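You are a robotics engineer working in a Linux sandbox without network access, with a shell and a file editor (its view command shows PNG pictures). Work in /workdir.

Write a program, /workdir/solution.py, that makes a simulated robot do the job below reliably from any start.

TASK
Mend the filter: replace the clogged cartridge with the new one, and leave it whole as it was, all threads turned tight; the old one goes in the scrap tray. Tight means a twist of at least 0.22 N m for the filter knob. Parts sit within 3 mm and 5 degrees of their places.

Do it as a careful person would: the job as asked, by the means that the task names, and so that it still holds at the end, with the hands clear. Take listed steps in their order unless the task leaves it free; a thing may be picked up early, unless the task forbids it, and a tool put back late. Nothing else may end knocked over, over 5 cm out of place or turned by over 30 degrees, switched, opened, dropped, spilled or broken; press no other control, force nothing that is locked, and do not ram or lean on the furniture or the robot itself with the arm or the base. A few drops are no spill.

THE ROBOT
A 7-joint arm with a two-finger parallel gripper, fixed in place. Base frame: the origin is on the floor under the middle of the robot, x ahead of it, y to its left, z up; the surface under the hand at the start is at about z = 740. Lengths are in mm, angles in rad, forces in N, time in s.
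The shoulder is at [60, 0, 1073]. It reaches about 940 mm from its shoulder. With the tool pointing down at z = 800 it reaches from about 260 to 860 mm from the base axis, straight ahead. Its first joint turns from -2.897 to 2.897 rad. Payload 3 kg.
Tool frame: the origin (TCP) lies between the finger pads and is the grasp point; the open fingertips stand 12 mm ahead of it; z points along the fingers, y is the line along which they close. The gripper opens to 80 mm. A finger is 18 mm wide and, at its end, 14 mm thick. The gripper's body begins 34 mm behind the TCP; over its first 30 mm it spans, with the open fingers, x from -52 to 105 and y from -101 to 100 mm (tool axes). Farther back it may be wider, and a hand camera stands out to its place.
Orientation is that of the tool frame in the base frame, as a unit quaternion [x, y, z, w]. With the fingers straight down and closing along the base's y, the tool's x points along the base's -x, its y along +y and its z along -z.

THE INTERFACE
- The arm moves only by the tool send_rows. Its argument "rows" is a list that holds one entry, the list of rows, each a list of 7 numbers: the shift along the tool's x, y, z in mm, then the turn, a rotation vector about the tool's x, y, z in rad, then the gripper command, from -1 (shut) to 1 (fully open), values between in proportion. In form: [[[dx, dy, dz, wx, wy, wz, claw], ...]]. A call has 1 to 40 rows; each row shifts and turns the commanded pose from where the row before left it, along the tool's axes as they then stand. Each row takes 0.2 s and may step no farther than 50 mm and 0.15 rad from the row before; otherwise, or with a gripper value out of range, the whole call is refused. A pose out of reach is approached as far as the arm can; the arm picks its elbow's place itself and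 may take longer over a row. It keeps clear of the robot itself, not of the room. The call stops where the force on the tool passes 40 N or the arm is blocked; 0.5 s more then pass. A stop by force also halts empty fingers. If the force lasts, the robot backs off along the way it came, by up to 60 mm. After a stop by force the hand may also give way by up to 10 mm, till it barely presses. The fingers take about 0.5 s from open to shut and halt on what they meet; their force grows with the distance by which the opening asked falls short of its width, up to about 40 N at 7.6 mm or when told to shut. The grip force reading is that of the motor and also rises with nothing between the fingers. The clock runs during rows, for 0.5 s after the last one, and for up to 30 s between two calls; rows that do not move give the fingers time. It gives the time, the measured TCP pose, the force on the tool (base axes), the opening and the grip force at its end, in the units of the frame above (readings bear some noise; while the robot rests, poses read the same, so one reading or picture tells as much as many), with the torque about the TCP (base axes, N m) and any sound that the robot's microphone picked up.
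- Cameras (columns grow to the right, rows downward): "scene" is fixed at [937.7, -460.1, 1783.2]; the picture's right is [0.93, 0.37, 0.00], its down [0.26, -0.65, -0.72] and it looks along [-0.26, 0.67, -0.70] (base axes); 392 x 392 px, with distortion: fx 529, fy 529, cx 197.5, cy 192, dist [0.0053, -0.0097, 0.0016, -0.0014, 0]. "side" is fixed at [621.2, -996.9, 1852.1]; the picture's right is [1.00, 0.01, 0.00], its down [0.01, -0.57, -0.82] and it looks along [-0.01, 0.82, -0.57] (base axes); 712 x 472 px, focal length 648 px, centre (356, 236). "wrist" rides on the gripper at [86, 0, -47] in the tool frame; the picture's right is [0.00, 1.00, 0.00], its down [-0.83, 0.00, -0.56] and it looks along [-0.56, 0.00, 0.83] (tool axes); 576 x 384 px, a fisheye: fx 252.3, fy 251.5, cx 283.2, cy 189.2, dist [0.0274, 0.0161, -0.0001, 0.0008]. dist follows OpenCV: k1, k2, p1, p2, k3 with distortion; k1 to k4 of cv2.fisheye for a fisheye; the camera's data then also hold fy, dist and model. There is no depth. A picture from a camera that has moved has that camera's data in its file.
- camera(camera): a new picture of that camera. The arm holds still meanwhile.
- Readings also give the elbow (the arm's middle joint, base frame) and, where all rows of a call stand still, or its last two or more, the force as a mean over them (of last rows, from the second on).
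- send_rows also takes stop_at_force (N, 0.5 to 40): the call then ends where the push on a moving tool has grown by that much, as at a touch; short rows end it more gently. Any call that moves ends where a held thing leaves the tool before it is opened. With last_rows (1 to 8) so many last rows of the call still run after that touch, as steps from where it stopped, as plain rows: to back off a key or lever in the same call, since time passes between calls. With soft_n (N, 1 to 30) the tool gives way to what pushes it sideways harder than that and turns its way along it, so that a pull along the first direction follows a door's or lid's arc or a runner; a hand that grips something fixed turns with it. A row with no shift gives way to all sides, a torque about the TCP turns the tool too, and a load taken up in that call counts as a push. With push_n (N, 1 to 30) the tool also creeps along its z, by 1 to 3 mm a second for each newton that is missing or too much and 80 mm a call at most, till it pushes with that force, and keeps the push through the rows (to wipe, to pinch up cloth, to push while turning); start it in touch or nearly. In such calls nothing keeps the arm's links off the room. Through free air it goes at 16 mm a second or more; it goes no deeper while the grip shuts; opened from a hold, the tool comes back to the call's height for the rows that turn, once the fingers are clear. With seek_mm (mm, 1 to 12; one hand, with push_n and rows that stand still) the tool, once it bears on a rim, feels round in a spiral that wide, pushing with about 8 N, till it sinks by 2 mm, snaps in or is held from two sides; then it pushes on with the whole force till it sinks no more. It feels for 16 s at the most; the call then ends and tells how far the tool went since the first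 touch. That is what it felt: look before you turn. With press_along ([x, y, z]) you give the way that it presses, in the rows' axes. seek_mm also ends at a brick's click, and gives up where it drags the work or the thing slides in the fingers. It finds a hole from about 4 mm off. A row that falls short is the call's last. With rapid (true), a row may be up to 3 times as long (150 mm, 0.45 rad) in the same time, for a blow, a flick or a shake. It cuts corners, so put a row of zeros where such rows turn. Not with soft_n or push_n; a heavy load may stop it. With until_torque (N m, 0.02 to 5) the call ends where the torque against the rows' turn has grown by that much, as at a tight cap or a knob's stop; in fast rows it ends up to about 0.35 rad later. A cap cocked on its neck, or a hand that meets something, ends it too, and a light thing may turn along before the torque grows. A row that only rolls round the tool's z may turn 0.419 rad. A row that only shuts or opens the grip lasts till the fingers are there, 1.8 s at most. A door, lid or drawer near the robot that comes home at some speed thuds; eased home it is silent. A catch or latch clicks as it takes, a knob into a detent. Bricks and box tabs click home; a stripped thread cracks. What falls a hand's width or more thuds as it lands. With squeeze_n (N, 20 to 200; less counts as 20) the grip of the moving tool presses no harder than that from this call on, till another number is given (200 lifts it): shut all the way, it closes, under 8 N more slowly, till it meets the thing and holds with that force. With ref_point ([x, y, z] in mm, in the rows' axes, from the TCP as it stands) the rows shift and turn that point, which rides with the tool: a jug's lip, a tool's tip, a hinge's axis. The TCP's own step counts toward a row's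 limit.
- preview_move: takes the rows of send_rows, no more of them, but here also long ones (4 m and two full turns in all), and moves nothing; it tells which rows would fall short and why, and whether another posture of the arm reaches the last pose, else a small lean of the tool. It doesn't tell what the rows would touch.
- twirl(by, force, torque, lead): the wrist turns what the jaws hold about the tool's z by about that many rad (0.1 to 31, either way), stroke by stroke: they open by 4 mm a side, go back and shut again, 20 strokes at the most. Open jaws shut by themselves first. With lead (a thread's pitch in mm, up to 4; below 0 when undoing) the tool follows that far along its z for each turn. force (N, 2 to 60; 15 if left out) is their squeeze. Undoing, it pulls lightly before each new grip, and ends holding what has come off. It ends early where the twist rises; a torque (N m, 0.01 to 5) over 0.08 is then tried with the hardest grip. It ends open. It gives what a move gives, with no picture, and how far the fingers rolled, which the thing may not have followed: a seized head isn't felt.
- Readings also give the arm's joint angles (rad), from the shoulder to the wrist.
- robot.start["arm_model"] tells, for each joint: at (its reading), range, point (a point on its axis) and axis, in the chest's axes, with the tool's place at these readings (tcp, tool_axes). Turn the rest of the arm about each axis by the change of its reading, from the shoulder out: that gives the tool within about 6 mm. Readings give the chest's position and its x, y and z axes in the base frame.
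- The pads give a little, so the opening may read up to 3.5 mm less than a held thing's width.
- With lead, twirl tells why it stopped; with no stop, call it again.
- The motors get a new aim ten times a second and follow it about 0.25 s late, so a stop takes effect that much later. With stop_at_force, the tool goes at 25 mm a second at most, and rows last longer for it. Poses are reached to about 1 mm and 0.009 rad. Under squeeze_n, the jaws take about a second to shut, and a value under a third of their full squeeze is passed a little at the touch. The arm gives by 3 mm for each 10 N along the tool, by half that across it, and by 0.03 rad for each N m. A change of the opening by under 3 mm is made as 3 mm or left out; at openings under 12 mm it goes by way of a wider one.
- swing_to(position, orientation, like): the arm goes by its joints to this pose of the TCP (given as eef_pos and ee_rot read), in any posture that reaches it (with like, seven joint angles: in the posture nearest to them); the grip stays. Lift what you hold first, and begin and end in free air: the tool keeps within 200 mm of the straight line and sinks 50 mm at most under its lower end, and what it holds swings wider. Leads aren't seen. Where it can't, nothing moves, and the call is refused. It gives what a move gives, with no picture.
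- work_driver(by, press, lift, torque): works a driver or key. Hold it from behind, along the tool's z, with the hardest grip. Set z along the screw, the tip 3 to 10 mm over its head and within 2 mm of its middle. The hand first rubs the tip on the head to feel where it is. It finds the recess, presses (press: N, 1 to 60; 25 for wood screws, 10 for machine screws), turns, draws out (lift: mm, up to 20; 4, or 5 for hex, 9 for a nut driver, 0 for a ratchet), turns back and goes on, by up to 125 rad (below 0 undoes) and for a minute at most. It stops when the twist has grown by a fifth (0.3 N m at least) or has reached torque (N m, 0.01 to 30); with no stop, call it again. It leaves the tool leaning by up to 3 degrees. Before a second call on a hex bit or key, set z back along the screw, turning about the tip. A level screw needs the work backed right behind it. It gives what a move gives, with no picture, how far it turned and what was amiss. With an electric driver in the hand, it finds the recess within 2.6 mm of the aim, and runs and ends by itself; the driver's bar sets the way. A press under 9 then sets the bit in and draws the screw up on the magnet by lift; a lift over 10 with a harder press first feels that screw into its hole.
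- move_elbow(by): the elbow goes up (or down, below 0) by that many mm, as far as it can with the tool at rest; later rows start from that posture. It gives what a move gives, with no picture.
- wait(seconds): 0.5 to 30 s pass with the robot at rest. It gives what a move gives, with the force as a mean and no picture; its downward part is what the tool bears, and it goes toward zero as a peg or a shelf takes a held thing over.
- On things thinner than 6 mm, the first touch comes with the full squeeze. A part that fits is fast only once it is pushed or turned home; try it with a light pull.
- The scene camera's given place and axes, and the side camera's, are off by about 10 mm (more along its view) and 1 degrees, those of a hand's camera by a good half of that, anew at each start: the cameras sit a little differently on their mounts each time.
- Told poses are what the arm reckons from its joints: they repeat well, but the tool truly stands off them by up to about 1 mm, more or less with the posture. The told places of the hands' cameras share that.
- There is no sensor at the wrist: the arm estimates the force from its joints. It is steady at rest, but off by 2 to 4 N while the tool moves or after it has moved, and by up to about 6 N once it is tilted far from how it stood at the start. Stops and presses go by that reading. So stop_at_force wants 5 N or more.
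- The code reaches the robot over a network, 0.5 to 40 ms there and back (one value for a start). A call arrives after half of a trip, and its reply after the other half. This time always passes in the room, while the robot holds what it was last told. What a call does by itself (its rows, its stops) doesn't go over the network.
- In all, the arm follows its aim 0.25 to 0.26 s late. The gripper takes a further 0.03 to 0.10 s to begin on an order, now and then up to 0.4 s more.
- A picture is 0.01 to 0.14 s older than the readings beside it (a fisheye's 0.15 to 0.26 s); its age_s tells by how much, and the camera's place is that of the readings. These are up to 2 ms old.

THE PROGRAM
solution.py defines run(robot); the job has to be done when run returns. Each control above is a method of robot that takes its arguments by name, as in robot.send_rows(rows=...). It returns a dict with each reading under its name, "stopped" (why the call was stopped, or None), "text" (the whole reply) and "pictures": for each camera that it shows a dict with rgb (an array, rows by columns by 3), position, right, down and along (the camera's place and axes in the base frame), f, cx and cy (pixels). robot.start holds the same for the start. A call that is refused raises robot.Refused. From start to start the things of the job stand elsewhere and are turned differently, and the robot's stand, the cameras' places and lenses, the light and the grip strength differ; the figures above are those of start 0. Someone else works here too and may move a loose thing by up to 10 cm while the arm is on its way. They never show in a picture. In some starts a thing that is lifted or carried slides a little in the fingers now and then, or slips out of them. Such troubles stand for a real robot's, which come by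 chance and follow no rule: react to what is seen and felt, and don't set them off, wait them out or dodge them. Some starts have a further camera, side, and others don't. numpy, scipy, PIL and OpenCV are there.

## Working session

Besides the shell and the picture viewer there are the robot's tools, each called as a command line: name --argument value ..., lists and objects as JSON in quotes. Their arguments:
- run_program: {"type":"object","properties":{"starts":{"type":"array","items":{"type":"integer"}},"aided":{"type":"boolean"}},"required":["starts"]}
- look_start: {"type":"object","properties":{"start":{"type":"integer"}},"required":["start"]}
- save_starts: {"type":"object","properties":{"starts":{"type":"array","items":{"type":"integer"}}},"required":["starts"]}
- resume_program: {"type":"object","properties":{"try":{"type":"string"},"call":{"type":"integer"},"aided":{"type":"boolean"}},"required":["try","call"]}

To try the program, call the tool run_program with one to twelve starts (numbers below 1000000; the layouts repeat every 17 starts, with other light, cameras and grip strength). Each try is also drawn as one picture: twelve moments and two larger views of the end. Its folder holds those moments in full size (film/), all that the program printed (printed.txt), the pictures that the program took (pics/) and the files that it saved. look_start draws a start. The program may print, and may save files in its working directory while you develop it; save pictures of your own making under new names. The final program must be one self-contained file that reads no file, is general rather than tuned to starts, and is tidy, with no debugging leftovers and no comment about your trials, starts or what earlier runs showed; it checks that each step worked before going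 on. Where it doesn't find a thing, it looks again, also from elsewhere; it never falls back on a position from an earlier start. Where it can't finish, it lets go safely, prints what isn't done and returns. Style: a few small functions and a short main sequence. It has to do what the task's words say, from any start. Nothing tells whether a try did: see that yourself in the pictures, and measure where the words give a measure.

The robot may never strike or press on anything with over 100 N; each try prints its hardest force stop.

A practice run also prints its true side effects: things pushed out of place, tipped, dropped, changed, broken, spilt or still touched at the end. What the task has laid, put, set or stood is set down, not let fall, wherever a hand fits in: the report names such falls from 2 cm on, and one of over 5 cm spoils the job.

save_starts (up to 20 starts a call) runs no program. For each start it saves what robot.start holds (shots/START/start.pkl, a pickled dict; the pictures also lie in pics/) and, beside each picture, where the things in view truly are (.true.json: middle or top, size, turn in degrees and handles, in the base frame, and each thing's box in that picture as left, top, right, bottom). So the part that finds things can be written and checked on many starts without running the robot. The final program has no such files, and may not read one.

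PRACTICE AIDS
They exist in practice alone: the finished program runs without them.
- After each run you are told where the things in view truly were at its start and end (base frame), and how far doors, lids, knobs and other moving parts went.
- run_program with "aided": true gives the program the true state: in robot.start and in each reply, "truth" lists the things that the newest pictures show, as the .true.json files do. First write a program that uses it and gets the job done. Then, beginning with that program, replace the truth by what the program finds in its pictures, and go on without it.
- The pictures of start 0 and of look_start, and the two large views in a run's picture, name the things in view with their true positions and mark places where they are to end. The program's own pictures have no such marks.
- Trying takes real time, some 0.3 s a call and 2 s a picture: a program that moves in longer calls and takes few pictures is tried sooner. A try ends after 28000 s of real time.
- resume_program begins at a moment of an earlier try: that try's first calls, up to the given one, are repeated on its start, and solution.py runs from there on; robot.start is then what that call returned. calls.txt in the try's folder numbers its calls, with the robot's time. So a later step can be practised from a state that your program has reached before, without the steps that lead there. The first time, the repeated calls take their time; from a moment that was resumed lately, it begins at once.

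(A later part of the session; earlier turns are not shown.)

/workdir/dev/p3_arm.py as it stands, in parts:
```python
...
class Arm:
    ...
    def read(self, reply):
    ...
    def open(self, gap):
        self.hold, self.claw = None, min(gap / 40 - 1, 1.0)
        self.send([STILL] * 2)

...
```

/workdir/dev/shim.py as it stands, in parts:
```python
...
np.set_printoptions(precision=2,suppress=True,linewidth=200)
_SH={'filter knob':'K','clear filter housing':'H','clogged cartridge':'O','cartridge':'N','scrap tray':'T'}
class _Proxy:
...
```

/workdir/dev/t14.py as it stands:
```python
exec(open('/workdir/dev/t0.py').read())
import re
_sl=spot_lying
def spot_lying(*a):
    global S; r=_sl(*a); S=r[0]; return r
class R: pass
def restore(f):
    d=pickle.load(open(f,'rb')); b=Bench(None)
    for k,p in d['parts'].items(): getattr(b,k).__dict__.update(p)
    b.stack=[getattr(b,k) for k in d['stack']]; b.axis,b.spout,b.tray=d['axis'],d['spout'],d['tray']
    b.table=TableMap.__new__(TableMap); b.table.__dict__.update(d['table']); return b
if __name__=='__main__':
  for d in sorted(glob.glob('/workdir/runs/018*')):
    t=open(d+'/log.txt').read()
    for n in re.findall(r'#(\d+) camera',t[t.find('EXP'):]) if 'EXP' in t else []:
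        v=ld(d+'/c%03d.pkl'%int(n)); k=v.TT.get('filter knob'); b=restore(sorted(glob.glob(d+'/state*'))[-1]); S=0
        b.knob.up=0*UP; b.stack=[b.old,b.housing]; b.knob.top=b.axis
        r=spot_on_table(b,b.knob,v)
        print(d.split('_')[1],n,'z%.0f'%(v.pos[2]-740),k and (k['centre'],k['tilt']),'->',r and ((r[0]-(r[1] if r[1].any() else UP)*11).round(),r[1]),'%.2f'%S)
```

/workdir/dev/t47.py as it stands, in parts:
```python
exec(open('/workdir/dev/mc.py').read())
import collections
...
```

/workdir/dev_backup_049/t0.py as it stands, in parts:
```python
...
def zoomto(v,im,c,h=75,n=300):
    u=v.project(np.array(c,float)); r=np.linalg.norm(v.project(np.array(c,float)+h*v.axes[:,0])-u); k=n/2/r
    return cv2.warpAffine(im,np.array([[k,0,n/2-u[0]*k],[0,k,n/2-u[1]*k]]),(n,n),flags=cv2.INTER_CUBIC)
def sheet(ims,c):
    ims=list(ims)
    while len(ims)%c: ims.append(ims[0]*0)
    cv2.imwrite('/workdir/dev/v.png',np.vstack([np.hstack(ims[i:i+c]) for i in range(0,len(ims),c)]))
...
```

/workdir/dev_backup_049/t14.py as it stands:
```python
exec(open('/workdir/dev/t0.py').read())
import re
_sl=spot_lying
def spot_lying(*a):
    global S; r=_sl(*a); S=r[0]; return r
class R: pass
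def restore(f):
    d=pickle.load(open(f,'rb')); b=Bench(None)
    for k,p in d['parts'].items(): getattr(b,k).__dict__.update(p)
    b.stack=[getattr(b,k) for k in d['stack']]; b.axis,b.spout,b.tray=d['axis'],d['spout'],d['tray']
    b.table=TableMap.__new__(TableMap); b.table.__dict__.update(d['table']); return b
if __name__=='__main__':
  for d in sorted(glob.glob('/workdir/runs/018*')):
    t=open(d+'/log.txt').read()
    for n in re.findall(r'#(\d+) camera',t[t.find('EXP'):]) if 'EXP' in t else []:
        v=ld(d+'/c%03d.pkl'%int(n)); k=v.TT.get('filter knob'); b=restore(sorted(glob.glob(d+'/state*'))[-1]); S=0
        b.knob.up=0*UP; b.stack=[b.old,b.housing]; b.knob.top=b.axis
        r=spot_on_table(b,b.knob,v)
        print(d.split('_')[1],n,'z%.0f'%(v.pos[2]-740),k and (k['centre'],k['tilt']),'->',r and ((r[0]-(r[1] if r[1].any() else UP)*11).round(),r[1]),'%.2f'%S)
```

```bash
cd /workdir/runs; n=$(grep -n "#267 " 057_start102008/log.txt | head -1 | cut -d: -f1); sed -n "$n,\$p" 057_start102008/log.txt | sed -e "s/'press_along.*}//" | cut -c1-250 | head -56; grep -B12 -A3 "#177 " 057_start102015/log.txt | sed -e "s/'press_along.*}//"| cut -c1-250; grep -B12 -A3 "#215 " 057_start110017/log.txt | sed -e "s/'press_along.*}//"| cut -c1-250
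```

```text
  #267 send 4r [-0.7  0.5 -0. ] c0.48  t891.0 [699.7, 75.7, 790.7] F [-1.5, 0.2, -0.2] Tz 0.02 gap 59.0  
  #268 send 12r [ 0.3 -0.1 34.7] c0.48 {'stop_at_force': 7} t893.9 [699.4, 75.7, 755.8] F [-0.1, 0.5, 2.8] Tz 0.15 gap 59.0  
>> grasp . knob
  #269 send 2r [0. 0. 0.] c-1.00 {'squeeze_n': 30} t895.5 [699.4, 75.7, 755.8] F [-0.1, 0.6, 3.0] Tz 0.15 gap 36.8  
>> put_on_rod .
   = choose . knob . -> (Pose([810.7 194.4 887.8] yaw-az 30 tilt 0)) 
   = way bow 41: 39 39 39 39 39 39 39 102 102 116 116 163 163 177 177 177 177 177
  #270 send 36r [-151.1   30.7 -160.5] c-1.00  t903.3 [810.7, 193.7, 917.7] F [-1.6, 0.7, 0.9] Tz 0.19 gap 36.1  
  #271 camera wrist
     TRUE N[810.0, 194.0, 813.0] y74.0 t0 H[810.0, 194.0, 818.0] y-42.0 t0 K[810.0, 193.0, 904.0] y-167.0 t0 O[658.0, 321.0, 793.0] y-45.0 t0 T[653.0, 317.0, 752.0] y-34.0 t0
   = check_hold . . -> None offset [ 0.07 -0.   -6.2 ] tilt 0.2
   = find_filter . . -> None [810.02 194.62 872.  ]
  #272 send 4r [-0.2  1.1  0.9] c-1.00  t904.7 [809.9, 194.3, 916.8] F [-1.3, 1.3, 1.0] Tz 0.15 gap 36.1  
  #273 send 12r [-0.3  0.1 35. ] c-1.00 {'stop_at_force': 7} t906.9 [810.0, 194.7, 903.0] F [-1.6, 0.3, -0.1] Tz 0.13 gap 35.8 STOP stopped in row 8: touch 
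  #274 send 8r [ 0.1 -0.1 21.2] c-1.00 {'stop_at_force': 7} t908.1 [810.0, 194.7, 903.0] F [-1.4, -0.1, -0.4] Tz 0.16 gap 35.8 STOP stopped in row 3: touch 
  #275 camera wrist
     TRUE N[810.0, 194.0, 813.0] y74.0 t0 H[810.0, 194.0, 818.0] y-42.0 t0 K[810.0, 194.0, 889.0] y-170.0 t0 O[658.0, 321.0, 793.0] y-45.0 t0 T[653.0, 317.0, 752.0] y-34.0 t0
   = check_hold . . -> None offset [ 0.07 -0.   -6.2 ] tilt 0.2
  #276 send 4r [0. 0. 0.] c-1.00 {'push_n': 8, 'seek_mm': 5,  t925.2 [811.3, 198.9, 903.3] F [-4.3, -6.6, 9.0] Tz 0.16 gap 35.8  the tool went since the first touch: [1.3, 4.3, 0.3]
  #277 send 8r [ 0.1  0.1 21.5] c-1.00 {'stop_at_force': 7} t926.5 [810.4, 197.4, 902.8] F [-6.4, -2.1, 3.4] Tz 0.05 gap 35.8 STOP stopped in row 3: touch 
  #278 send 8r [-1.5  0.5 21. ] c-1.00 {'stop_at_force': 7} t927.6 [810.5, 196.7, 902.0] F [-6.3, -2.7, 1.9] Tz 0.07 gap 35.8 STOP stopped in row 3: touch 
  #279 camera wrist
     TRUE N[810.0, 195.0, 813.0] y75.0 t0 H[810.0, 196.0, 818.0] y-40.0 t0 K[810.0, 196.0, 889.0] y-173.0 t0 O[658.0, 321.0, 793.0] y-45.0 t0 T[653.0, 317.0, 752.0] y-34.0 t0
   = check_hold . . -> None offset [ 0.07 -0.   -6.2 ] tilt 0.2
  #280 send 4r [0. 0. 0.] c-1.00 {'push_n': 8, 'seek_mm': 5,  t944.8 [807.1, 195.6, 902.4] F [6.4, -1.9, 8.9] Tz 0.1 gap 35.8  the tool went since the first touch: [-3.7, -1.2, 0.0]
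  #281 send 7r [ 0.2  0.3 20.6] c-1.00 {'stop_at_force': 7} t946.1 [809.8, 195.0, 901.6] F [1.2, -0.4, -0.4] Tz 0.17 gap 35.8 STOP stopped in row 4: touch 
  #282 send 7r [ 1.6  2.4 19.8] c-1.00 {'stop_at_force': 7} t947.4 [810.1, 194.9, 901.4] F [1.4, 0.0, 0.2] Tz 0.27 gap 35.8 STOP stopped in row 4: touch 
  #283 camera wrist
     TRUE N[810.0, 194.0, 813.0] y76.0 t0 H[810.0, 195.0, 818.0] y-40.0 t0 K[810.0, 195.0, 889.0] y-174.0 t0 O[658.0, 321.0, 793.0] y-45.0 t0 T[653.0, 317.0, 752.0] y-34.0 t0
   = check_hold . . -> None offset [ 0.07 -0.   -6.2 ] tilt 0.2
  #284 send 4r [0. 0. 0.] c-1.00 {'push_n': 8, 'seek_mm': 5,  t964.5 [811.0, 196.8, 901.4] F [-5.2, -5.1, 8.5] Tz 0.06 gap 35.8  the tool went since the first touch: [1.0, 1.8, 0.1]
PRINT Trying to screw the knob on: the knob does not go down on the rod
>> free_hand .
>> park .
   = free_spot . knob -> [653.91 122.49 740.  ] 
   = choose . knob . -> (Pose([654.  122.5 755.8] yaw-az 15 tilt 0)) 
   = way bow -0: 177 177 177 177 177 163 116 116 102 39 39 39 39 39
  #285 send 38r [172.2  24.7 121.4] c-1.00  t969.1 [744.2, 168.1, 885.0] F [-0.1, -1.0, -13.4] Tz 0.3 gap 36.1 STOP stopped in row 20: the force on the tool passed its limit at 44 N (the readings are from after the stop) stops so far: 1, the hardest 
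PRINT Trying to screw the knob on: the arm fell short of a pose (stopped in row 20: the force on the tool passed its limit at 44 N (the readings are from after the stop); the commanded pose is now the measured one)
>> free_hand .
>> park .
   = free_spot . knob -> [689.91  70.49 740.  ] 
   = choose . knob . -> (Pose([690.   70.6 755.8] yaw-az 40 tilt 0)) 
   = way bow -0: 114 114 101 101 39 39 39 39 39
  #286 send 26r [106.8 -40.2 103.9] c-1.00  t971.0 [745.4, 165.7, 885.4] F [0.9, 2.1, -9.4] Tz 0.04 gap 36.1 STOP stopped in row 7: the force on the tool passed its limit at 50 N (the readings are from after the stop) stops so far: 2, the hardest at 
PRINT Trying to screw the knob on: the arm fell short of a pose (stopped in row 7: the force on the tool passed its limit at 50 N (the readings are from after the stop); the commanded pose is now the measured one)
>> free_hand .
>> park .
   = free_spot . knob -> [745.91  34.49 740.  ] 
   = choose . knob . -> (Pose([746.   34.5 755.8] yaw-az 20 tilt 0)) 
   = way bow -0: 113 113 113 100 100 39 39 39 39 39 39
  #287 send 30r [  68.8 -114.2  104. ] c-1.00  t972.5 [747.9, 167.5, 884.9] F [-4.2, 1.0, -7.5] Tz -0.05 gap 36.1 STOP stopped in row 5: the force on the tool passed its limit at 43 N (the readings are from after the stop) stops so far: 3, the hardes
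PRINT Trying to screw the knob on: the arm fell short of a pose (stopped in row 5: the force on the tool passed its limit at 43 N (the readings are from after the stop); the commanded pose is now the measured one)
>> free_hand .
>> park .
   = free_spot . knob -> [797.91   2.49 740.  ] 
   = way bow 43: 38 38 38 38 38 38 38 38 102 102 116 116 162 162 176 176 176 176 176
  #171 send 37r [-131.7   82.9 -161. ] c-1.00  t526.0 [774.5, 230.5, 916.2] F [-0.6, -1.4, -0.5] Tz 0.01 gap 37.0  
  #172 camera wrist
     TRUE N[774.0, 229.0, 813.0] y91.0 t0 H[774.0, 231.0, 818.0] y-48.0 t0 K[774.0, 231.0, 912.0] y-24.0 t0 O[553.0, 364.0, 793.0] y-45.0 t0 T[556.0, 360.0, 752.0] y-51.0 t0
   = check_hold . . -> None offset [ 0.63 -0.   -6.6 ] tilt 0.0
   = find_filter . . -> None [774.57 230.03 872.  ]
  #173 send 4r [-0.4 -0.4 -0.2] c-1.00  t527.4 [775.4, 230.7, 916.4] F [-0.3, -1.8, -0.2] Tz -0.04 gap 37.0  
  #174 send 10r [ 0.5 -0.1 29. ] c-1.00 {'stop_at_force': 7} t529.6 [774.9, 230.0, 899.4] F [0.5, 0.1, 1.0] Tz -0.11 gap 37.0 STOP stopped in row 8: touch 
  #175 send 5r [-0.4  0.2 12. ] c-1.00 {'stop_at_force': 7} t530.8 [774.9, 229.9, 899.0] F [1.8, -0.4, -0.4] Tz -0.08 gap 36.8 STOP stopped in row 3: touch 
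  #176 camera wrist
     TRUE N[774.0, 229.0, 813.0] y91.0 t0 H[774.0, 231.0, 818.0] y-48.0 t0 K[774.0, 231.0, 895.0] y-24.0 t1 O[553.0, 364.0, 793.0] y-45.0 t0 T[556.0, 360.0, 752.0] y-51.0 t0
   = check_hold . . -> None offset [ 0.63 -0.   -6.6 ] tilt 0.0
  #177 send 4r [0. 0. 0.] c-1.00 {'push_n': 8, 'seek_mm': 5,  t548.4 [783.0, 226.9, 894.4] F [-9.4, -0.2, 7.5] Tz -0.02 gap 36.6  the tool went since the first touch: [8.0, -2.4, 1.2]
  #178 send 2r [0. 0. 0.] c0.48  t550.3 [781.4, 226.2, 893.3] F [0.1, -0.6, -1.2] Tz -0.1 gap 59.6  
  #179 send 5r [ -0.3   0.2 -45. ] c0.48  t551.8 [784.6, 226.4, 935.1] F [0.6, -1.6, -0.1] Tz -0.2 gap 59.6  
  #180 send 6r [ -0.4  -0.5 -72.9] c0.48  t553.5 [784.5, 225.9, 1008.3] F [0.1, 0.6, -0.7] Tz -0.07 gap 59.6  
   = way bow 43: 40 40 40 40 40 40 40 40 102 102 116 116 164 164 178 178 178 178 178
  #209 send 38r [-131.4   77.5 -161.5] c-1.00  t600.1 [703.0, 227.9, 917.4] F [-0.8, 0.1, 0.5] Tz -0.04 gap 37.0  
  #210 camera wrist
     TRUE N[704.0, 230.0, 813.0] y14.0 t0 H[704.0, 229.0, 818.0] y-46.0 t0 K[703.0, 228.0, 912.0] y-22.0 t0 O[574.0, 485.0, 793.0] y-46.0 t0 T[579.0, 478.0, 752.0] y-72.0 t0
   = check_hold . . -> None offset [-0.9  0.  -5.2] tilt -0.2
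   = find_filter . . -> None [704.69 228.63 872.  ]
  #211 send 4r [-0.8 -0.5 -0.4] c-1.00  t601.5 [704.5, 228.3, 917.5] F [-1.0, -0.1, 0.6] Tz -0.09 gap 37.0  
  #212 send 10r [ 0.4  0.1 28.7] c-1.00 {'stop_at_force': 7} t603.5 [704.5, 228.7, 901.2] F [1.3, -0.1, 2.2] Tz -0.01 gap 37.0 STOP stopped in row 7: touch 
  #213 send 5r [ 0.8 -0.2 12.4] c-1.00 {'stop_at_force': 7} t604.7 [704.2, 228.7, 900.9] F [1.5, 0.0, 1.6] Tz -0.06 gap 37.0 STOP stopped in row 3: touch 
  #214 camera wrist
     TRUE N[704.0, 230.0, 813.0] y14.0 t0 H[704.0, 229.0, 818.0] y-46.0 t0 K[704.0, 229.0, 895.0] y-22.0 t0 O[574.0, 485.0, 793.0] y-46.0 t0 T[579.0, 478.0, 752.0] y-72.0 t0
   = check_hold . . -> None offset [-0.9  0.  -5.2] tilt -0.2
  #215 send 4r [0. 0. 0.] c-1.00 {'push_n': 8, 'seek_mm': 5,  t622.2 [703.4, 229.0, 894.0] F [-0.1, 0.3, 8.6] Tz -0.06 gap 36.6  the tool went since the first touch: [0.0, 0.1, -0.6]
  #216 send 2r [0. 0. 0.] c0.48  t623.7 [703.4, 229.0, 894.1] F [1.3, 1.4, 0.3] Tz -0.04 gap 58.6  
  #217 send 5r [ -0.2   0.  -45. ] c0.48  t625.2 [702.7, 229.4, 934.3] F [0.7, 0.7, -0.2] Tz -0.06 gap 58.6  
  #218 send 6r [  0.1  -0.2 -73.7] c0.48  t626.9 [702.8, 229.3, 1007.4] F [0.1, 1.0, -0.4] Tz -0.07 gap 58.6  
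```

```bash
cd /workdir/dev; cat > t51.py <<'E'
exec(open('/workdir/dev/mc.py').read())
ims=[]
for n in (180,184,191,201,208,225,229,265,271,275):
    try: v=ld('057_start102008/c%03d.pkl'%n)
    except Exception: continue
    im=zoomto(v,bgr(v),v.T['filter knob'],55,300); cv2.putText(im,str(n),(5,20),0,.6,(0,255,0),2); ims.append(im)
v=ld('057_start102006/c110.pkl'); ims.append(zoomto(v,bgr(v),[690,140,760],130,300))
v=ld('057_start102006/c106.pkl'); ims.append(zoomto(v,bgr(v),[690,140,760],130,300))
sheet(ims,5)
E
python t51.py
```

```text
(no output)
```

View /workdir/dev/v.png

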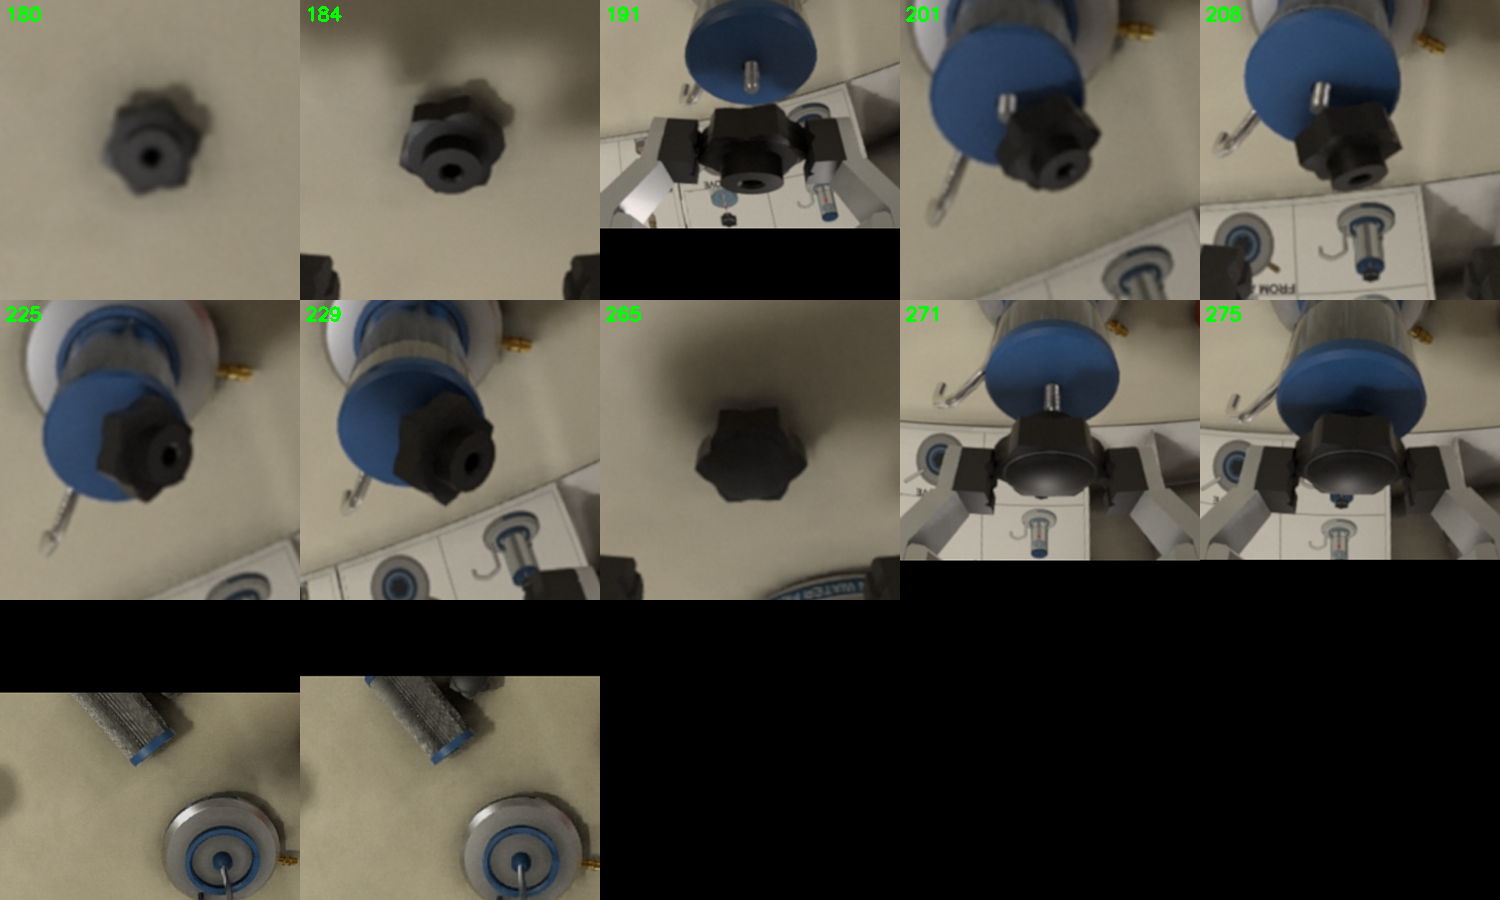

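```bash
cd /workdir/dev && cat build.sh && cat p1_head.py p2_vision.py
```

```text
#!/bin/bash
cd /workdir/dev
cat p1_head.py p2_vision.py p3_arm.py p4_job.py > final.py
if [ "$1" = final ]; then cp final.py ../solution.py; else cat final.py shim.py $2 > ../solution.py; fi
python -c "compile(open('/workdir/solution.py').read(),'s','exec')"; wc -l final.py
"""Replace the clogged cartridge of the water filter.

The knob is unscrewed and parked, the housing is parked, the old cartridge goes in the scrap
tray, the new one goes on the rod, and housing and knob go back on. Every part is found afresh
with the wrist camera, which is first calibrated on the filter's lid. Lengths are in mm.
"""
from dataclasses import dataclass, field
from itertools import product

import cv2
import numpy as np
from scipy import ndimage
from scipy.optimize import least_squares
from scipy.spatial.transform import Rotation

UP = np.array([0.0, 0.0, 1.0])
SHOULDER = np.array([60.0, 0.0, 1073.0])
TABLE = 740.0
SEAT = TABLE + 24          # floor of the filter base, under housing and cartridge
RING_TOP = TABLE + 33      # blue ring around that floor
LID_TOP = TABLE + 132      # top of the seated housing
ROD_TOP = TABLE + 146
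TRAY_FLOOR = TABLE + 4
TRAY_RIM = TABLE + 25
TRAVEL = TABLE + 268       # hand height at which a held part clears everything on the table
PITCH = 1.0                # of the knob's thread
THREAD = 6.0               # how far the knob screws down
KNOB_TOP = LID_TOP + 22    # when it is screwed down
TIGHT = 0.38               # N m, a safe margin over the 0.22 asked for
SQUEEZE = 30               # N, for carrying
TOUCH = 7                  # N
PLAY = 22                  # by which the fingers open wider than a part
CLEAR = 15                 # by which a carried part passes over things
CLUTTER = 100              # height allowed for unknown things on the table
ATTEMPTS = 10
TURNS = np.radians(np.arange(-100, 196, 10))    # of the hand, that the wrist's range allows
TILTS = np.radians(np.arange(-50, 51, 5))
MOST_TILT = np.radians(62)                      # beyond which the wrist hangs too low
SKEWS = np.radians([0, -12, 12, -24, 24, -36, 36])    # of the hand against a lying part
BOWS = (0, -0.25, 0.25, -0.5, 0.5)                    # of the ways on which a part may be carried
STILL = (0, 0, 0, 0, 0, 0)
EDGE_BIAS = 0.45           # px by which blur moves the outline of a dark part inward


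class Trouble(Exception):
    """A step went wrong in a way that another attempt may mend."""


# ---------------------------------------------------------------- geometry

def heading(angle):
    return np.array([np.cos(angle), np.sin(angle), 0.0])


def azimuth(point):
    return np.arctan2(point[1] - SHOULDER[1], point[0] - SHOULDER[0])


def at(point, z):
    return np.array([point[0], point[1], z], float)


def apart(a, b):
    return np.hypot(a[..., 0] - b[..., 0], a[..., 1] - b[..., 1])


def turned(vector, angle):
    return Rotation.from_rotvec(angle * UP).apply(vector)


def arc(radius, z, first=-165, last=165, count=12):
    angle = np.radians(np.linspace(first, last, count))
    return np.stack([radius * np.cos(angle), radius * np.sin(angle), np.full(count, z)], -1)


def band(radius, *heights):
    return np.concatenate([arc(radius, z, -70, 70, 7) for z in heights])


def flanks(radius, *heights):
    return np.concatenate([arc(radius, z, -90, 90, 2) for z in heights])


def grid(centre, half, step):
    steps = np.arange(-half, half + step / 2, step)
    x, y = np.meshgrid(steps, steps, indexing="ij")
    return centre + np.stack([x, y, 0 * x], -1)


def area(centre, half):
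    return grid(centre, half, 2.0 if half < 350 else 4.0).reshape(-1, 3)


def ramp(value, low, high):
    return np.clip((value - low) / (high - low), 0, 1)


def lean_of(yaw, tilt):
    """The rotation vector that swings downward fingertips by tilt toward the heading yaw."""
    return tilt * np.cross(heading(yaw), UP)


def tool_axes(yaw, lean):
    """Fingers down and closing across the heading yaw, then turned by the rotation vector lean."""
    return (Rotation.from_rotvec(lean) * Rotation.from_euler("ZY", [yaw, np.pi])).as_matrix()


def lean_toward(direction):
    """The level rotation vector that turns UP into direction."""
    pivot = np.cross(UP, direction)
    return pivot / (np.linalg.norm(pivot) + 1e-9) * np.arctan2(np.linalg.norm(pivot), direction[2])


def lean_axes(pose):
    """Axes of a part whose pose is (x, y, z of its top's middle, lean about x, lean about y)."""
    return Rotation.from_rotvec([pose[3], pose[4], 0.0]).as_matrix()


# ---------------------------------------------------------------- the parts

@dataclass
class Shape:
    """A round part as cameras see it, measured from the middle of its top."""
    profile: list              # (radius, z) of the coloured rim whose outline is fitted
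    marks: list                # (colour, present, points), with x toward the camera
    colour: str = "blue"
    cover: tuple = None        # (radius, low, high) of a cylinder that hides some of the rim
    ripple: float = 0.0        # how far the rim strays from a circle
    least: float = 0.55        # share of the outline that has to be seen


LID_PROFILE = [(27, 0), (29, -2), (29, -8)]
CAP_PROFILE = [(21.7, 0), (22, -0.3), (22, -7.7)]
CAP_MARKS = [("blue", True, np.r_[arc(14.5, 0), arc(19.5, 0)]),
             ("blue", False, arc(27, -2, 60, 300)),
             ("dark", True, arc(4, 0) + [3, 0, 0])]
KNOBBED_MARKS = [("blue", True, arc(25.5, -0.5, -100, 100)),
                 ("blue", False, np.r_[arc(35, -3, 60, 120, 6), arc(35, -3, 240, 300, 6),
                                       arc(33, -12, -50, 50, 6)]),
                 ("blue", False, arc(12, 0, 80, 280))]
RING_PROFILE = [(36, 0), (36, -7.5)]

KNOBBED_LID = Shape(LID_PROFILE, KNOBBED_MARKS, cover=(21, 0, 24))
WHOLE_FILTER = Shape(LID_PROFILE, KNOBBED_MARKS + [
    ("dark", True, arc(12, 17)),
    ("blue", True, arc(34, RING_TOP - LID_TOP - 2, -50, 50)),
    ("blue", False, arc(49, SEAT - LID_TOP, -80, 80))])
LID = Shape(LID_PROFILE, [("blue", True, np.r_[arc(16, 0), arc(26, 0)]),
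                          ("blue", False, np.r_[arc(34, -2, 60, 300), arc(33, -12, -50, 50, 6)])])
OLD_CAP = Shape(CAP_PROFILE, CAP_MARKS + [("brown", True, arc(21, -35, -45, 45))])
NEW_CAP = Shape(CAP_PROFILE, CAP_MARKS + [("brown", False, arc(21, -35, -45, 45)),
                                          ("blue", False, arc(21, -35, -45, 45))])
BARE_RING = Shape(RING_PROFILE, [("blue", True, arc(33.5, 0, -110, 110)),
                                 ("blue", False, arc(43, -8, -110, 110)),
                                 ("blue", False, arc(18, -9, -35, 35))])
FILLED_RING = Shape(RING_PROFILE, [("blue", True, arc(33.5, 0, -80, 80)),
                                   ("blue", False, arc(43, -8, -90, 90)),
                                   ("blue", False, arc(22, 14, -45, 45))], cover=(24, 0, 92))
KNOB_PROFILE = [(17.6, -3), (17.6, -14.5)]
KNOB = Shape(KNOB_PROFILE,
             [("black", True, np.r_[arc(8, 0), arc(14, -3)]),
              ("blue", False, arc(12, 0)),
              ("black", False, np.r_[arc(25, -3, 60, 300), arc(26, -16, -60, 60, 6)])],
             colour="black", ripple=1.8, least=0.6)
KNOB_ON_LID = Shape(KNOB_PROFILE, [("soot", True, np.r_[arc(8, 0), arc(14, -3)]),
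                                   ("soot", False, arc(23, -3, 60, 300))])
LYING_MARKS = [("bluish", True, band(22, -3.5)), ("bluish", True, band(22, -94.5)),
               ("blue", False, band(21, -10, -88)), ("bluish", False, flanks(26, -4, -94)),
               ("teal", False, flanks(27, -30, -68))]
LYING_OLD = Shape(CAP_PROFILE, LYING_MARKS + [("brown", True, band(21, -30, -68))])
LYING_NEW = Shape(CAP_PROFILE, LYING_MARKS + [("brown", False, band(21, -30, -68)),
                                              ("bluish", False, band(21, -30, -68))])
LYING_HOUSING = Shape(LID_PROFILE, [
    ("bluish", True, band(29, -3)), ("bluish", False, flanks(33, -2, -6)),
    ("teal", True, flanks(22, -45, -70, -95)), ("teal", False, flanks(32, -45, -70, -95)),
    ("blue", False, band(28, -35))])
LYING_KNOB = Shape(KNOB_PROFILE, [
    ("black", True, flanks(14, -5, -9, -12)), ("black", True, flanks(7, -3, -10, -19)),
    ("black", False, flanks(15, -18, -20)), ("black", False, flanks(22, -6, -12)),
    ("black", False, flanks(4, 4)), ("black", False, flanks(4, -26))], colour="black")
SPOUT = np.array([(47, 78), (58, 94), (72, 100), (86, 94), (96, 80), (99, 68)], float)  # radius, z


@dataclass(eq=False)
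class Part:
    """A part to be handled, with its top and its axis (zero if in doubt) as last seen."""
    name: str
    shape: Shape
    lying: Shape
    width: float
    height: float
    depth: float               # of the grasp point under its top
    home: float                # height of its top when it is set on the filter
    top: np.ndarray = None
    up: np.ndarray = field(default_factory=UP.copy)
    spin: float = 0.0          # by which the hand has turned it

    @property
    def upright(self):
        return self.up[2] > 0.9

    @property
    def middle(self):
        return self.top - self.up * self.height / 2

    @property
    def opening(self):
        """Of the fingers, to go round it."""
        return min(self.width + PLAY, 80) if abs(self.up[2]) > 0.9 else 80

    def doubt(self):
        """Stop counting on the part being upright."""
        self.up, self.spin = 0 * UP if self.upright else self.up, 0.0


@dataclass
class Pose:
    """A pose of the hand; see tool_axes and lean_of."""
    pos: np.ndarray
    yaw: float
    tilt: float = 0.0

    @property
    def lean(self):
        return lean_of(self.yaw, self.tilt)

    @property
    def axes(self):
        return tool_axes(self.yaw, self.lean)

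    def at(self, z):
        return Pose(at(self.pos, z), self.yaw, self.tilt)


@dataclass
class Hold:
    """A part in the hand."""
    part: Part
    offset: np.ndarray         # of its top, in tool axes
    tilt: float                # of the hand, at which the part is upright
    turn: float = 0.0          # from there to the tilt at which the part is to be set down

    def points(self):
        """Points on the part, in tool axes."""
        radius, height = self.part.width / 2, self.part.height
        points = np.concatenate([arc(r, z) for r in (radius, radius / 2)
                                 for z in (0, -height / 2, -height)])
        return self.offset + points @ Pose(UP, 0.0, self.tilt).axes

    def resting(self, floor, yaw):
        """The pose of the hand in which the part rests on the point floor."""
        pose = Pose(floor, yaw, self.tilt + self.turn)
        points = self.points() @ pose.axes.T
        pose.pos = floor - at(points.mean(0), points[:, 2].min())
        return pose

    def next_grip(self, floor, yaw):
        """The pose of the hand that would take up the part once it is laid on the point floor."""
        side, part = np.sign(self.turn), self.part
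        ahead = side * (part.depth - part.height / 2) * heading(yaw)
        return Pose(floor + ahead + part.width / 2 * UP, yaw, 0.45 * side)


# ---------------------------------------------------------------- seeing

class View:
    """One picture with its camera's geometry and its colour maps."""

    def __init__(self, picture, mount=np.zeros(6)):
        self.focal = np.array([picture["f"], picture.get("fy", picture["f"])])
        self.centre = np.array([picture["cx"], picture["cy"]])
        self.dist = np.array(picture.get("dist", np.zeros(5)), float)
        self.fisheye = picture.get("model") == "fisheye"
        axes = np.array([picture["right"], picture["down"], picture["along"]], float).T
        self.told = np.array(picture["position"], float), Rotation.from_matrix(axes).as_matrix()
        self.remount(mount)
        raw = np.asarray(picture["rgb"], np.float32)
        self.rgb = cv2.GaussianBlur(raw, (0, 0), 0.7)
        red, green, blue = np.moveaxis(self.rgb, -1, 0)
        value = self.rgb.max(-1)
        rows, columns = value.shape
        centre = np.s_[: rows * 2 // 3, columns // 5: -columns // 5]
        bright = np.percentile(value[centre], 60)
        cool, cold = (green - red) / (green + red + 8), (blue - red) / (blue + red + 20)
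        colder, shade = cold - np.median(cold[centre]), value / bright
        self.contrast = {"blue": raw[..., 2] - raw[..., 0],
                         "black": 800 * np.clip(colder, 0, 0.1)
                         - 60 * np.log(np.clip(raw.mean(-1) / bright, 0.12, 0.55))}
        self.colour = {"blue": ramp(cold, 0.04, 0.17),
                       "bluish": ramp(colder, 0.12, 0.22),
                       "dark": ramp(shade, 0.62, 0.42),
                       "black": np.maximum(ramp(shade, 0.42, 0.3),
                                           ramp(colder, 0.025, 0.06) * ramp(shade, 0.95, 0.75)),
                       "brown": ramp(-cool, 0.11, 0.2),
                       "teal": ramp(cool - np.median(cool[centre]), 0.02, 0.045),
                       "red": ramp((red - green) / (red + green + 20), 0.27, 0.35)
                       * ramp(blue / (green + 1), 0.45, 0.6)}
        v, u = np.indices(value.shape)
        u, v = (u - self.centre[0]) / self.focal[0], (v - self.centre[1]) / self.focal[1]
        self.colour["black"] *= (np.hypot(u, v) < 1.08) & (v < 0.27)    # not lens rim or pads
        self.colour["soot"] = self.colour["black"] * (1 - self.colour["blue"])

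    def remount(self, mount):
        """Correct the told camera pose by a shift and a turn in the camera's own axes."""
        self.pos = self.told[0] + self.told[1] @ mount[:3]
        self.axes = self.told[1] @ Rotation.from_rotvec(mount[3:]).as_matrix()

    def project(self, points):
        x, y, z = np.moveaxis((points - self.pos) @ self.axes, -1, 0)
        k = self.dist
        if self.fisheye:
            radius = np.hypot(x, y) + 1e-9
            angle = np.arctan2(radius, z)
            q = angle ** 2
            gain = angle * (1 + q * (k[0] + q * (k[1] + q * (k[2] + q * k[3])))) / radius
            u, v = x * gain, y * gain
        else:
            x, y = np.clip(np.array([x, y]) / np.maximum(z, 1e-3), -1.5, 1.5)
            q = x * x + y * y
            gain = 1 + q * (k[0] + q * (k[1] + q * k[4]))
            u = x * gain + 2 * k[2] * x * y + k[3] * (q + 2 * x * x)
            v = y * gain + 2 * k[3] * x * y + k[2] * (q + 2 * y * y)
        return np.stack([u, v], -1) * self.focal + self.centre

    def read(self, image, points, outside=0.0):
        return sample(image, self.project(points), outside)


def sample(image, pixels, outside):
    return ndimage.map_coordinates(image, [pixels[..., 1], pixels[..., 0]], order=1, cval=outside)


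def mark_scores(view, shape, tops, up=UP):
    """How well the picture's colours agree with the shape at each of these places."""
    across = np.cross(up, view.pos - tops)
    across /= np.linalg.norm(across, axis=1, keepdims=True) + 1e-9
    frames = np.stack([np.cross(across, up), across, 0 * across + up], 1)
    scores = np.ones(len(tops))
    for colour, present, points in shape.marks:
        live = scores > 0.1
        share = view.read(view.colour[colour], tops[live, None] + points @ frames[live]).mean(1)
        scores[live] *= share if present else 1 - share
    return scores


def likely(view, shape, tops):
    """Those places near which the picture has the shape's colour at all."""
    if not len(tops):
        return tops
    size = int(2 * shape.profile[-1][0] * view.focal[0] / max(view.pos[2] - tops[0, 2], 40)) + 3
    nearby = cv2.dilate(view.colour[shape.colour], np.ones((size, size), np.uint8))
    return tops[view.read(nearby, tops) > 0.6]


def spot(view, shape, tops, least=0.25):
    """The best few of these places for the top of the upright shape, as (score, place)."""
    tops = likely(view, shape, tops)
    scores = mark_scores(view, shape, tops)
    found = []
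    while len(found) < 4 and len(scores) and scores.max() > least:
        best = tops[scores.argmax()]
        found.append((scores.max(), best))
        scores[apart(tops, best) < 25] = 0
    return found


def spot_lying(view, shape, tops):
    """The score, the top and the axis that best fit the shape lying on its side."""
    tops, angles = likely(view, shape, tops), np.radians(np.arange(0, 360, 10))
    if not len(tops):
        return 0.0, None, None
    scores = np.array([mark_scores(view, shape, tops, heading(angle)) for angle in angles])
    turn, place = np.unravel_index(scores.argmax(), scores.shape)
    tops = grid(tops[place], 5, 1.0).reshape(-1, 3)
    angles = angles[turn] + np.radians(np.arange(-20, 21, 1))
    scores = np.array([mark_scores(view, shape, tops, heading(angle)) for angle in angles])
    weights = (scores / scores.max()) ** 12
    weights /= weights.sum()
    return scores.max(), weights.sum(0) @ tops, heading(weights.sum(1) @ angles)


def spot_dropped_knob(view, cells, allowed):
    """The top and the axis of the knob, whichever way it lies, or None. The axis is zero where
    the dome is up, since a knob that leans on its hub then looks much like an upright one."""
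    black = allowed & (view.read(view.colour["black"] - view.colour["red"], cells) > 0.7)
    labels, count = ndimage.label(ndimage.binary_opening(black, iterations=3))
    blobs = [cells[labels == label] for label in range(1, count + 1)]
    middles = [blob.mean(0) for blob in blobs
               if 90 < len(blob) < 340 and apart(blob, blob.mean(0)).max() < 26]
    if not middles:
        return None
    middle = min(middles, key=lambda middle: apart(middle, view.pos))
    shade, spots = view.rgb.mean(-1) + 4, grid(at(middle, TABLE + 22), 6, 0.5).reshape(-1, 1, 3)
    hubs = np.percentile(view.read(shade, spots + arc(7.5, 0), 1.0), 20, axis=1)
    holes = view.read(shade, spots + arc(1.5, 0), 1.0).mean(1) / hubs
    if holes.min() < 0.45:
        return at(spots[holes.argmin(), 0], TABLE), -UP
    score, top, up = spot_lying(view, LYING_KNOB, area(middle, 16))
    return (top, up) if score > 0.55 else (at(middle, TABLE + 22), 0 * UP)


def outline(profile, eye, count=72):
    """The points of a turned profile that form its outline as seen from eye."""
    angle = np.arange(count) * 2 * np.pi / count
    corners = np.array([(0, profile[0][1]), *profile, (0, profile[-1][1])], float)
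    radius, z = corners[:-1, :1], corners[:-1, 1:]
    out, rise = np.diff(corners, axis=0).T[:, :, None]
    across = eye[0] * np.cos(angle) + eye[1] * np.sin(angle)
    facing = out * (eye[2] - z) - rise * (across - radius) > 0
    corner, turn = np.nonzero(facing[:-1] != facing[1:])
    radius, z = corners[corner + 1].T
    return np.stack([radius * np.cos(angle[turn]), radius * np.sin(angle[turn]), z], -1)


def behind(points, eye, radius, low, high):
    """Which points a cylinder on the z axis hides from eye."""
    hidden = False
    for height in np.linspace(low, high, 12):
        along = np.clip((height - points[..., 2:]) / (eye[2] - points[..., 2:]), 0, 1)
        hidden |= (apart(points + along * (eye - points), UP) < radius) & (along[..., 0] > 0)
    return hidden


def trace(view, shape, pose, reach):
    """Edges within reach px of the shape's outline: its points, the edges, their normals, and
    the number of points that were tried."""
    axes = lean_axes(pose)
    eye = (view.pos - pose[:3]) @ axes
    points = outline(shape.profile, eye)
    if shape.cover:
        points = points[~behind(points, eye, *shape.cover)]
    pixels = view.project(points @ axes.T + pose[:3])
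    along = view.project((points + np.cross(UP, points) / 200) @ axes.T + pose[:3]) - pixels
    along /= np.linalg.norm(along, axis=1, keepdims=True) + 1e-9
    middle = view.project(pose[:3] + axes[:, 2] * np.mean(shape.profile, 0)[1])
    normals = along[:, ::-1] * [1, -1]
    normals *= np.sign(((pixels - middle) * normals).sum(1, keepdims=True))
    offsets = np.arange(-reach - 3, reach + 3.1, 0.25)
    lines = pixels[:, None] + offsets[:, None] * normals[:, None]
    values = np.mean([sample(view.contrast[shape.colour], lines + side * along[:, None], np.nan)
                      for side in (-1.5, 0, 1.5)], 0)
    drop = -4 * ndimage.gaussian_filter1d(np.nan_to_num(values), 4, order=1)[:, 12:-12]
    peak = drop.argmax(1).clip(1, drop.shape[1] - 2)
    before, best, after = (drop[np.arange(len(peak)), peak + k] for k in (-1, 0, 1))
    good = np.isfinite(values).all(1) & (best > 3.5) & (best >= np.maximum(before, after))
    shift = offsets[12 + peak] + (before - after) / np.minimum(before - 2 * best + after, -1e-6) / 8
    edges = pixels + (shift + EDGE_BIAS)[:, None] * normals
    return points[good], edges[good], normals[good], len(points)


def misfit(view, pose, traced):
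    points, edges, normals, _ = traced
    return ((view.project(points @ lean_axes(pose).T + pose[:3]) - edges) * normals).sum(1)


def fit(view, shape, pose, slack):
    """Refine a pose on the picture's edges; slack is how far each of its numbers may be off.
    Gives the pose and the share of the outline that then lies on an edge."""
    pose, slack = np.r_[pose, 0, 0][:5], np.array(slack, float)
    ripple = shape.ripple * view.focal[0] / np.linalg.norm(view.pos - pose[:3])
    moves = np.zeros(5)
    for reach in (7, 4, 2.5):
        traced = trace(view, shape, pose + moves * slack, reach + ripple)
        moves = least_squares(
            lambda m: np.r_[misfit(view, pose + m * slack, traced), 0.5 * m], moves,
            loss="soft_l1" if reach > 5 else "cauchy", f_scale=reach / 5 + 2 * ripple).x
    pose = pose + moves * slack
    return pose, (np.abs(misfit(view, pose, traced)) < 1 + ripple).sum() / max(traced[3], 12)


def measure(view, shape, tops):
    """The exact middle of the upright shape's top among these level places, or None."""
    for _, rough in spot(view, shape, tops, least=0.55):
        pose, share = fit(view, shape, rough, (5, 5, 0 if shape.ripple else 1, 0, 0))
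        if share >= shape.least and abs(pose[2] - rough[2]) < 0.06 * (view.pos[2] - rough[2]):
            top = fit(view, shape, at(pose, rough[2]), (5, 5, 0, 0, 0))[0][:3]
            if mark_scores(view, shape, top[None])[0] > 0.4:
                return top
    return None


def calibrate(views, lids):
    """The wrist camera's true mount and the lid's place, from its rough places in the views."""
    pixels = [view.project(lid) for view, lid in zip(views, lids)]

    def solve(errors, start, scale):
        def total(x):
            for view in views:
                view.remount(x[:6])
            return np.concatenate([*errors(np.r_[x[6:], LID_TOP, 0, 0]), x[:3] / 15, x[3:6] / 0.03])
        x = least_squares(total, start, loss="soft_l1", f_scale=scale, x_scale="jac").x
        total(x)
        return x

    x = solve(lambda pose: [view.project(pose[:3]) - pixel for view, pixel in zip(views, pixels)],
              np.r_[np.zeros(6), np.median(lids, 0)[:2]], 1.0)
    for reach in (7, 4, 3, 2.5):
        traces = [trace(view, KNOBBED_LID, np.r_[x[6:], LID_TOP, 0, 0], reach) for view in views]
        x = solve(lambda pose: [misfit(v, pose, t) for v, t in zip(views, traces)], x, reach / 10)
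    pose = np.r_[x[6:], LID_TOP, 0, 0]
    near = sum((np.abs(misfit(v, pose, t)) < 1.3).sum() for v, t in zip(views, traces))
    return x[:6], pose[:3], near / sum(t[3] for t in traces)


def spout_heading(views, axis):
    """The direction from the filter's axis in which all views show the edges of the spout."""
    headings = np.array([heading(angle) for angle in np.radians(np.arange(0, 360, 2))])
    points = at(axis, TABLE) + headings[:, None] * SPOUT[:, :1] + UP * SPOUT[:, 1:]
    edges = 0
    for view in views:
        slope = ndimage.gaussian_gradient_magnitude(np.log(view.rgb.sum(-1) + 10), 1.0)
        edges += np.log(view.read(cv2.GaussianBlur(slope, (0, 0), 1.0), points, 0.01) + 0.005)
    return headings[edges.mean(1).argmax()]


def spot_tray(view, centre, half):
    """Points all round the rim of the red tray in the square around centre, or None."""
    cells = grid(at(centre, TRAY_RIM - 3), half, 3.0)
    red = (view.read(view.colour["red"], cells) > 0.5).astype(np.uint8)
    red = cv2.morphologyEx(red, cv2.MORPH_OPEN, np.ones((2, 2), np.uint8))
    rim, least = None, np.inf
    for contour in cv2.findContours(red, cv2.RETR_EXTERNAL, cv2.CHAIN_APPROX_SIMPLE)[0]:
        box = cv2.minAreaRect(contour)
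        off = np.abs(3.0 * np.sort(box[1]) - [112, 142]).max()
        if off < min(least, 28) and cv2.contourArea(contour) > 0.5 * np.prod(box[1]):
            corners = cells[0, 0] + np.c_[3.0 * cv2.boxPoints(box)[:, ::-1], np.full(4, 3.0)]
            rim = np.linspace(corners, np.roll(corners, 1, 0), 10, endpoint=False).reshape(-1, 3)
            least = off
    return rim


class TableMap:
    """The table around the filter: how far each cell is from clutter, and the line where the boards
    behind it begin. What the known cylinders (place, radius, top) hide or shade is no clutter."""
    STEP = 4.0

    def __init__(self, view, axis, known=()):
        self.cells = grid(at(axis, TABLE), 440, self.STEP)
        rgb = np.stack([view.read(view.rgb[..., k], self.cells) for k in range(3)], -1)
        rgb = cv2.GaussianBlur(rgb, (0, 0), 0.8)
        total = rgb.sum(-1) + 1
        tint = rgb / total[..., None]
        around = (np.abs(apart(self.cells, axis) - 130) < 50) & (total > 60)
        unusual = np.abs(tint - np.median(tint[around], 0)).sum(-1)
        rough = ndimage.gaussian_gradient_magnitude(np.log(total), 0.8) / self.STEP
        bare = (unusual < 0.035) & (rough < 0.016) & (total > 60)
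        bare = ndimage.binary_opening(ndimage.binary_closing(bare), iterations=2)
        labels, _ = ndimage.label(bare)
        sizes = np.bincount(labels[around], minlength=2)
        sizes[0] = 0
        bare = np.isin(labels, np.nonzero(sizes > 0.1 * sizes.max())[0])
        offsets = self.cells[bare] - at(axis, TABLE)
        normals = [heading(a) for a in azimuth(axis) + np.radians(np.arange(-80, 81))]
        depths = np.arange(60, 340, self.STEP)
        counts = np.array([np.histogram(offsets @ normal, depths)[0] for normal in normals], float)
        drops = -ndimage.gaussian_filter1d(counts, 1.5, axis=1, order=1, mode="nearest")
        turn, depth = np.unravel_index(drops.argmax(), drops.shape)
        self.behind = normals[turn]
        self.wall = axis @ self.behind + depths[depth]
        shady = np.zeros_like(bare)
        for place, radius, top in known:
            foot = at(place, 0)
            bare |= behind(self.cells - foot, view.pos - foot, radius, TABLE, top)
            shady |= (apart(self.cells, place) < radius + 75) & (unusual < 0.1)
        patches, _ = ndimage.label(~bare)
        bare |= ~np.isin(patches, patches[~shady])
        bare &= self.before(self.cells) > 0
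        self.room = self.STEP * (ndimage.distance_transform_edt(bare)
                                 - ndimage.distance_transform_edt(~bare))

    def before(self, points):
        """How far points are in front of the boards' foot."""
        return self.wall - points @ self.behind

    def room_at(self, points):
        return sample(self.room, (points - self.cells[0, 0])[..., 1::-1] / self.STEP, -99.0)
```

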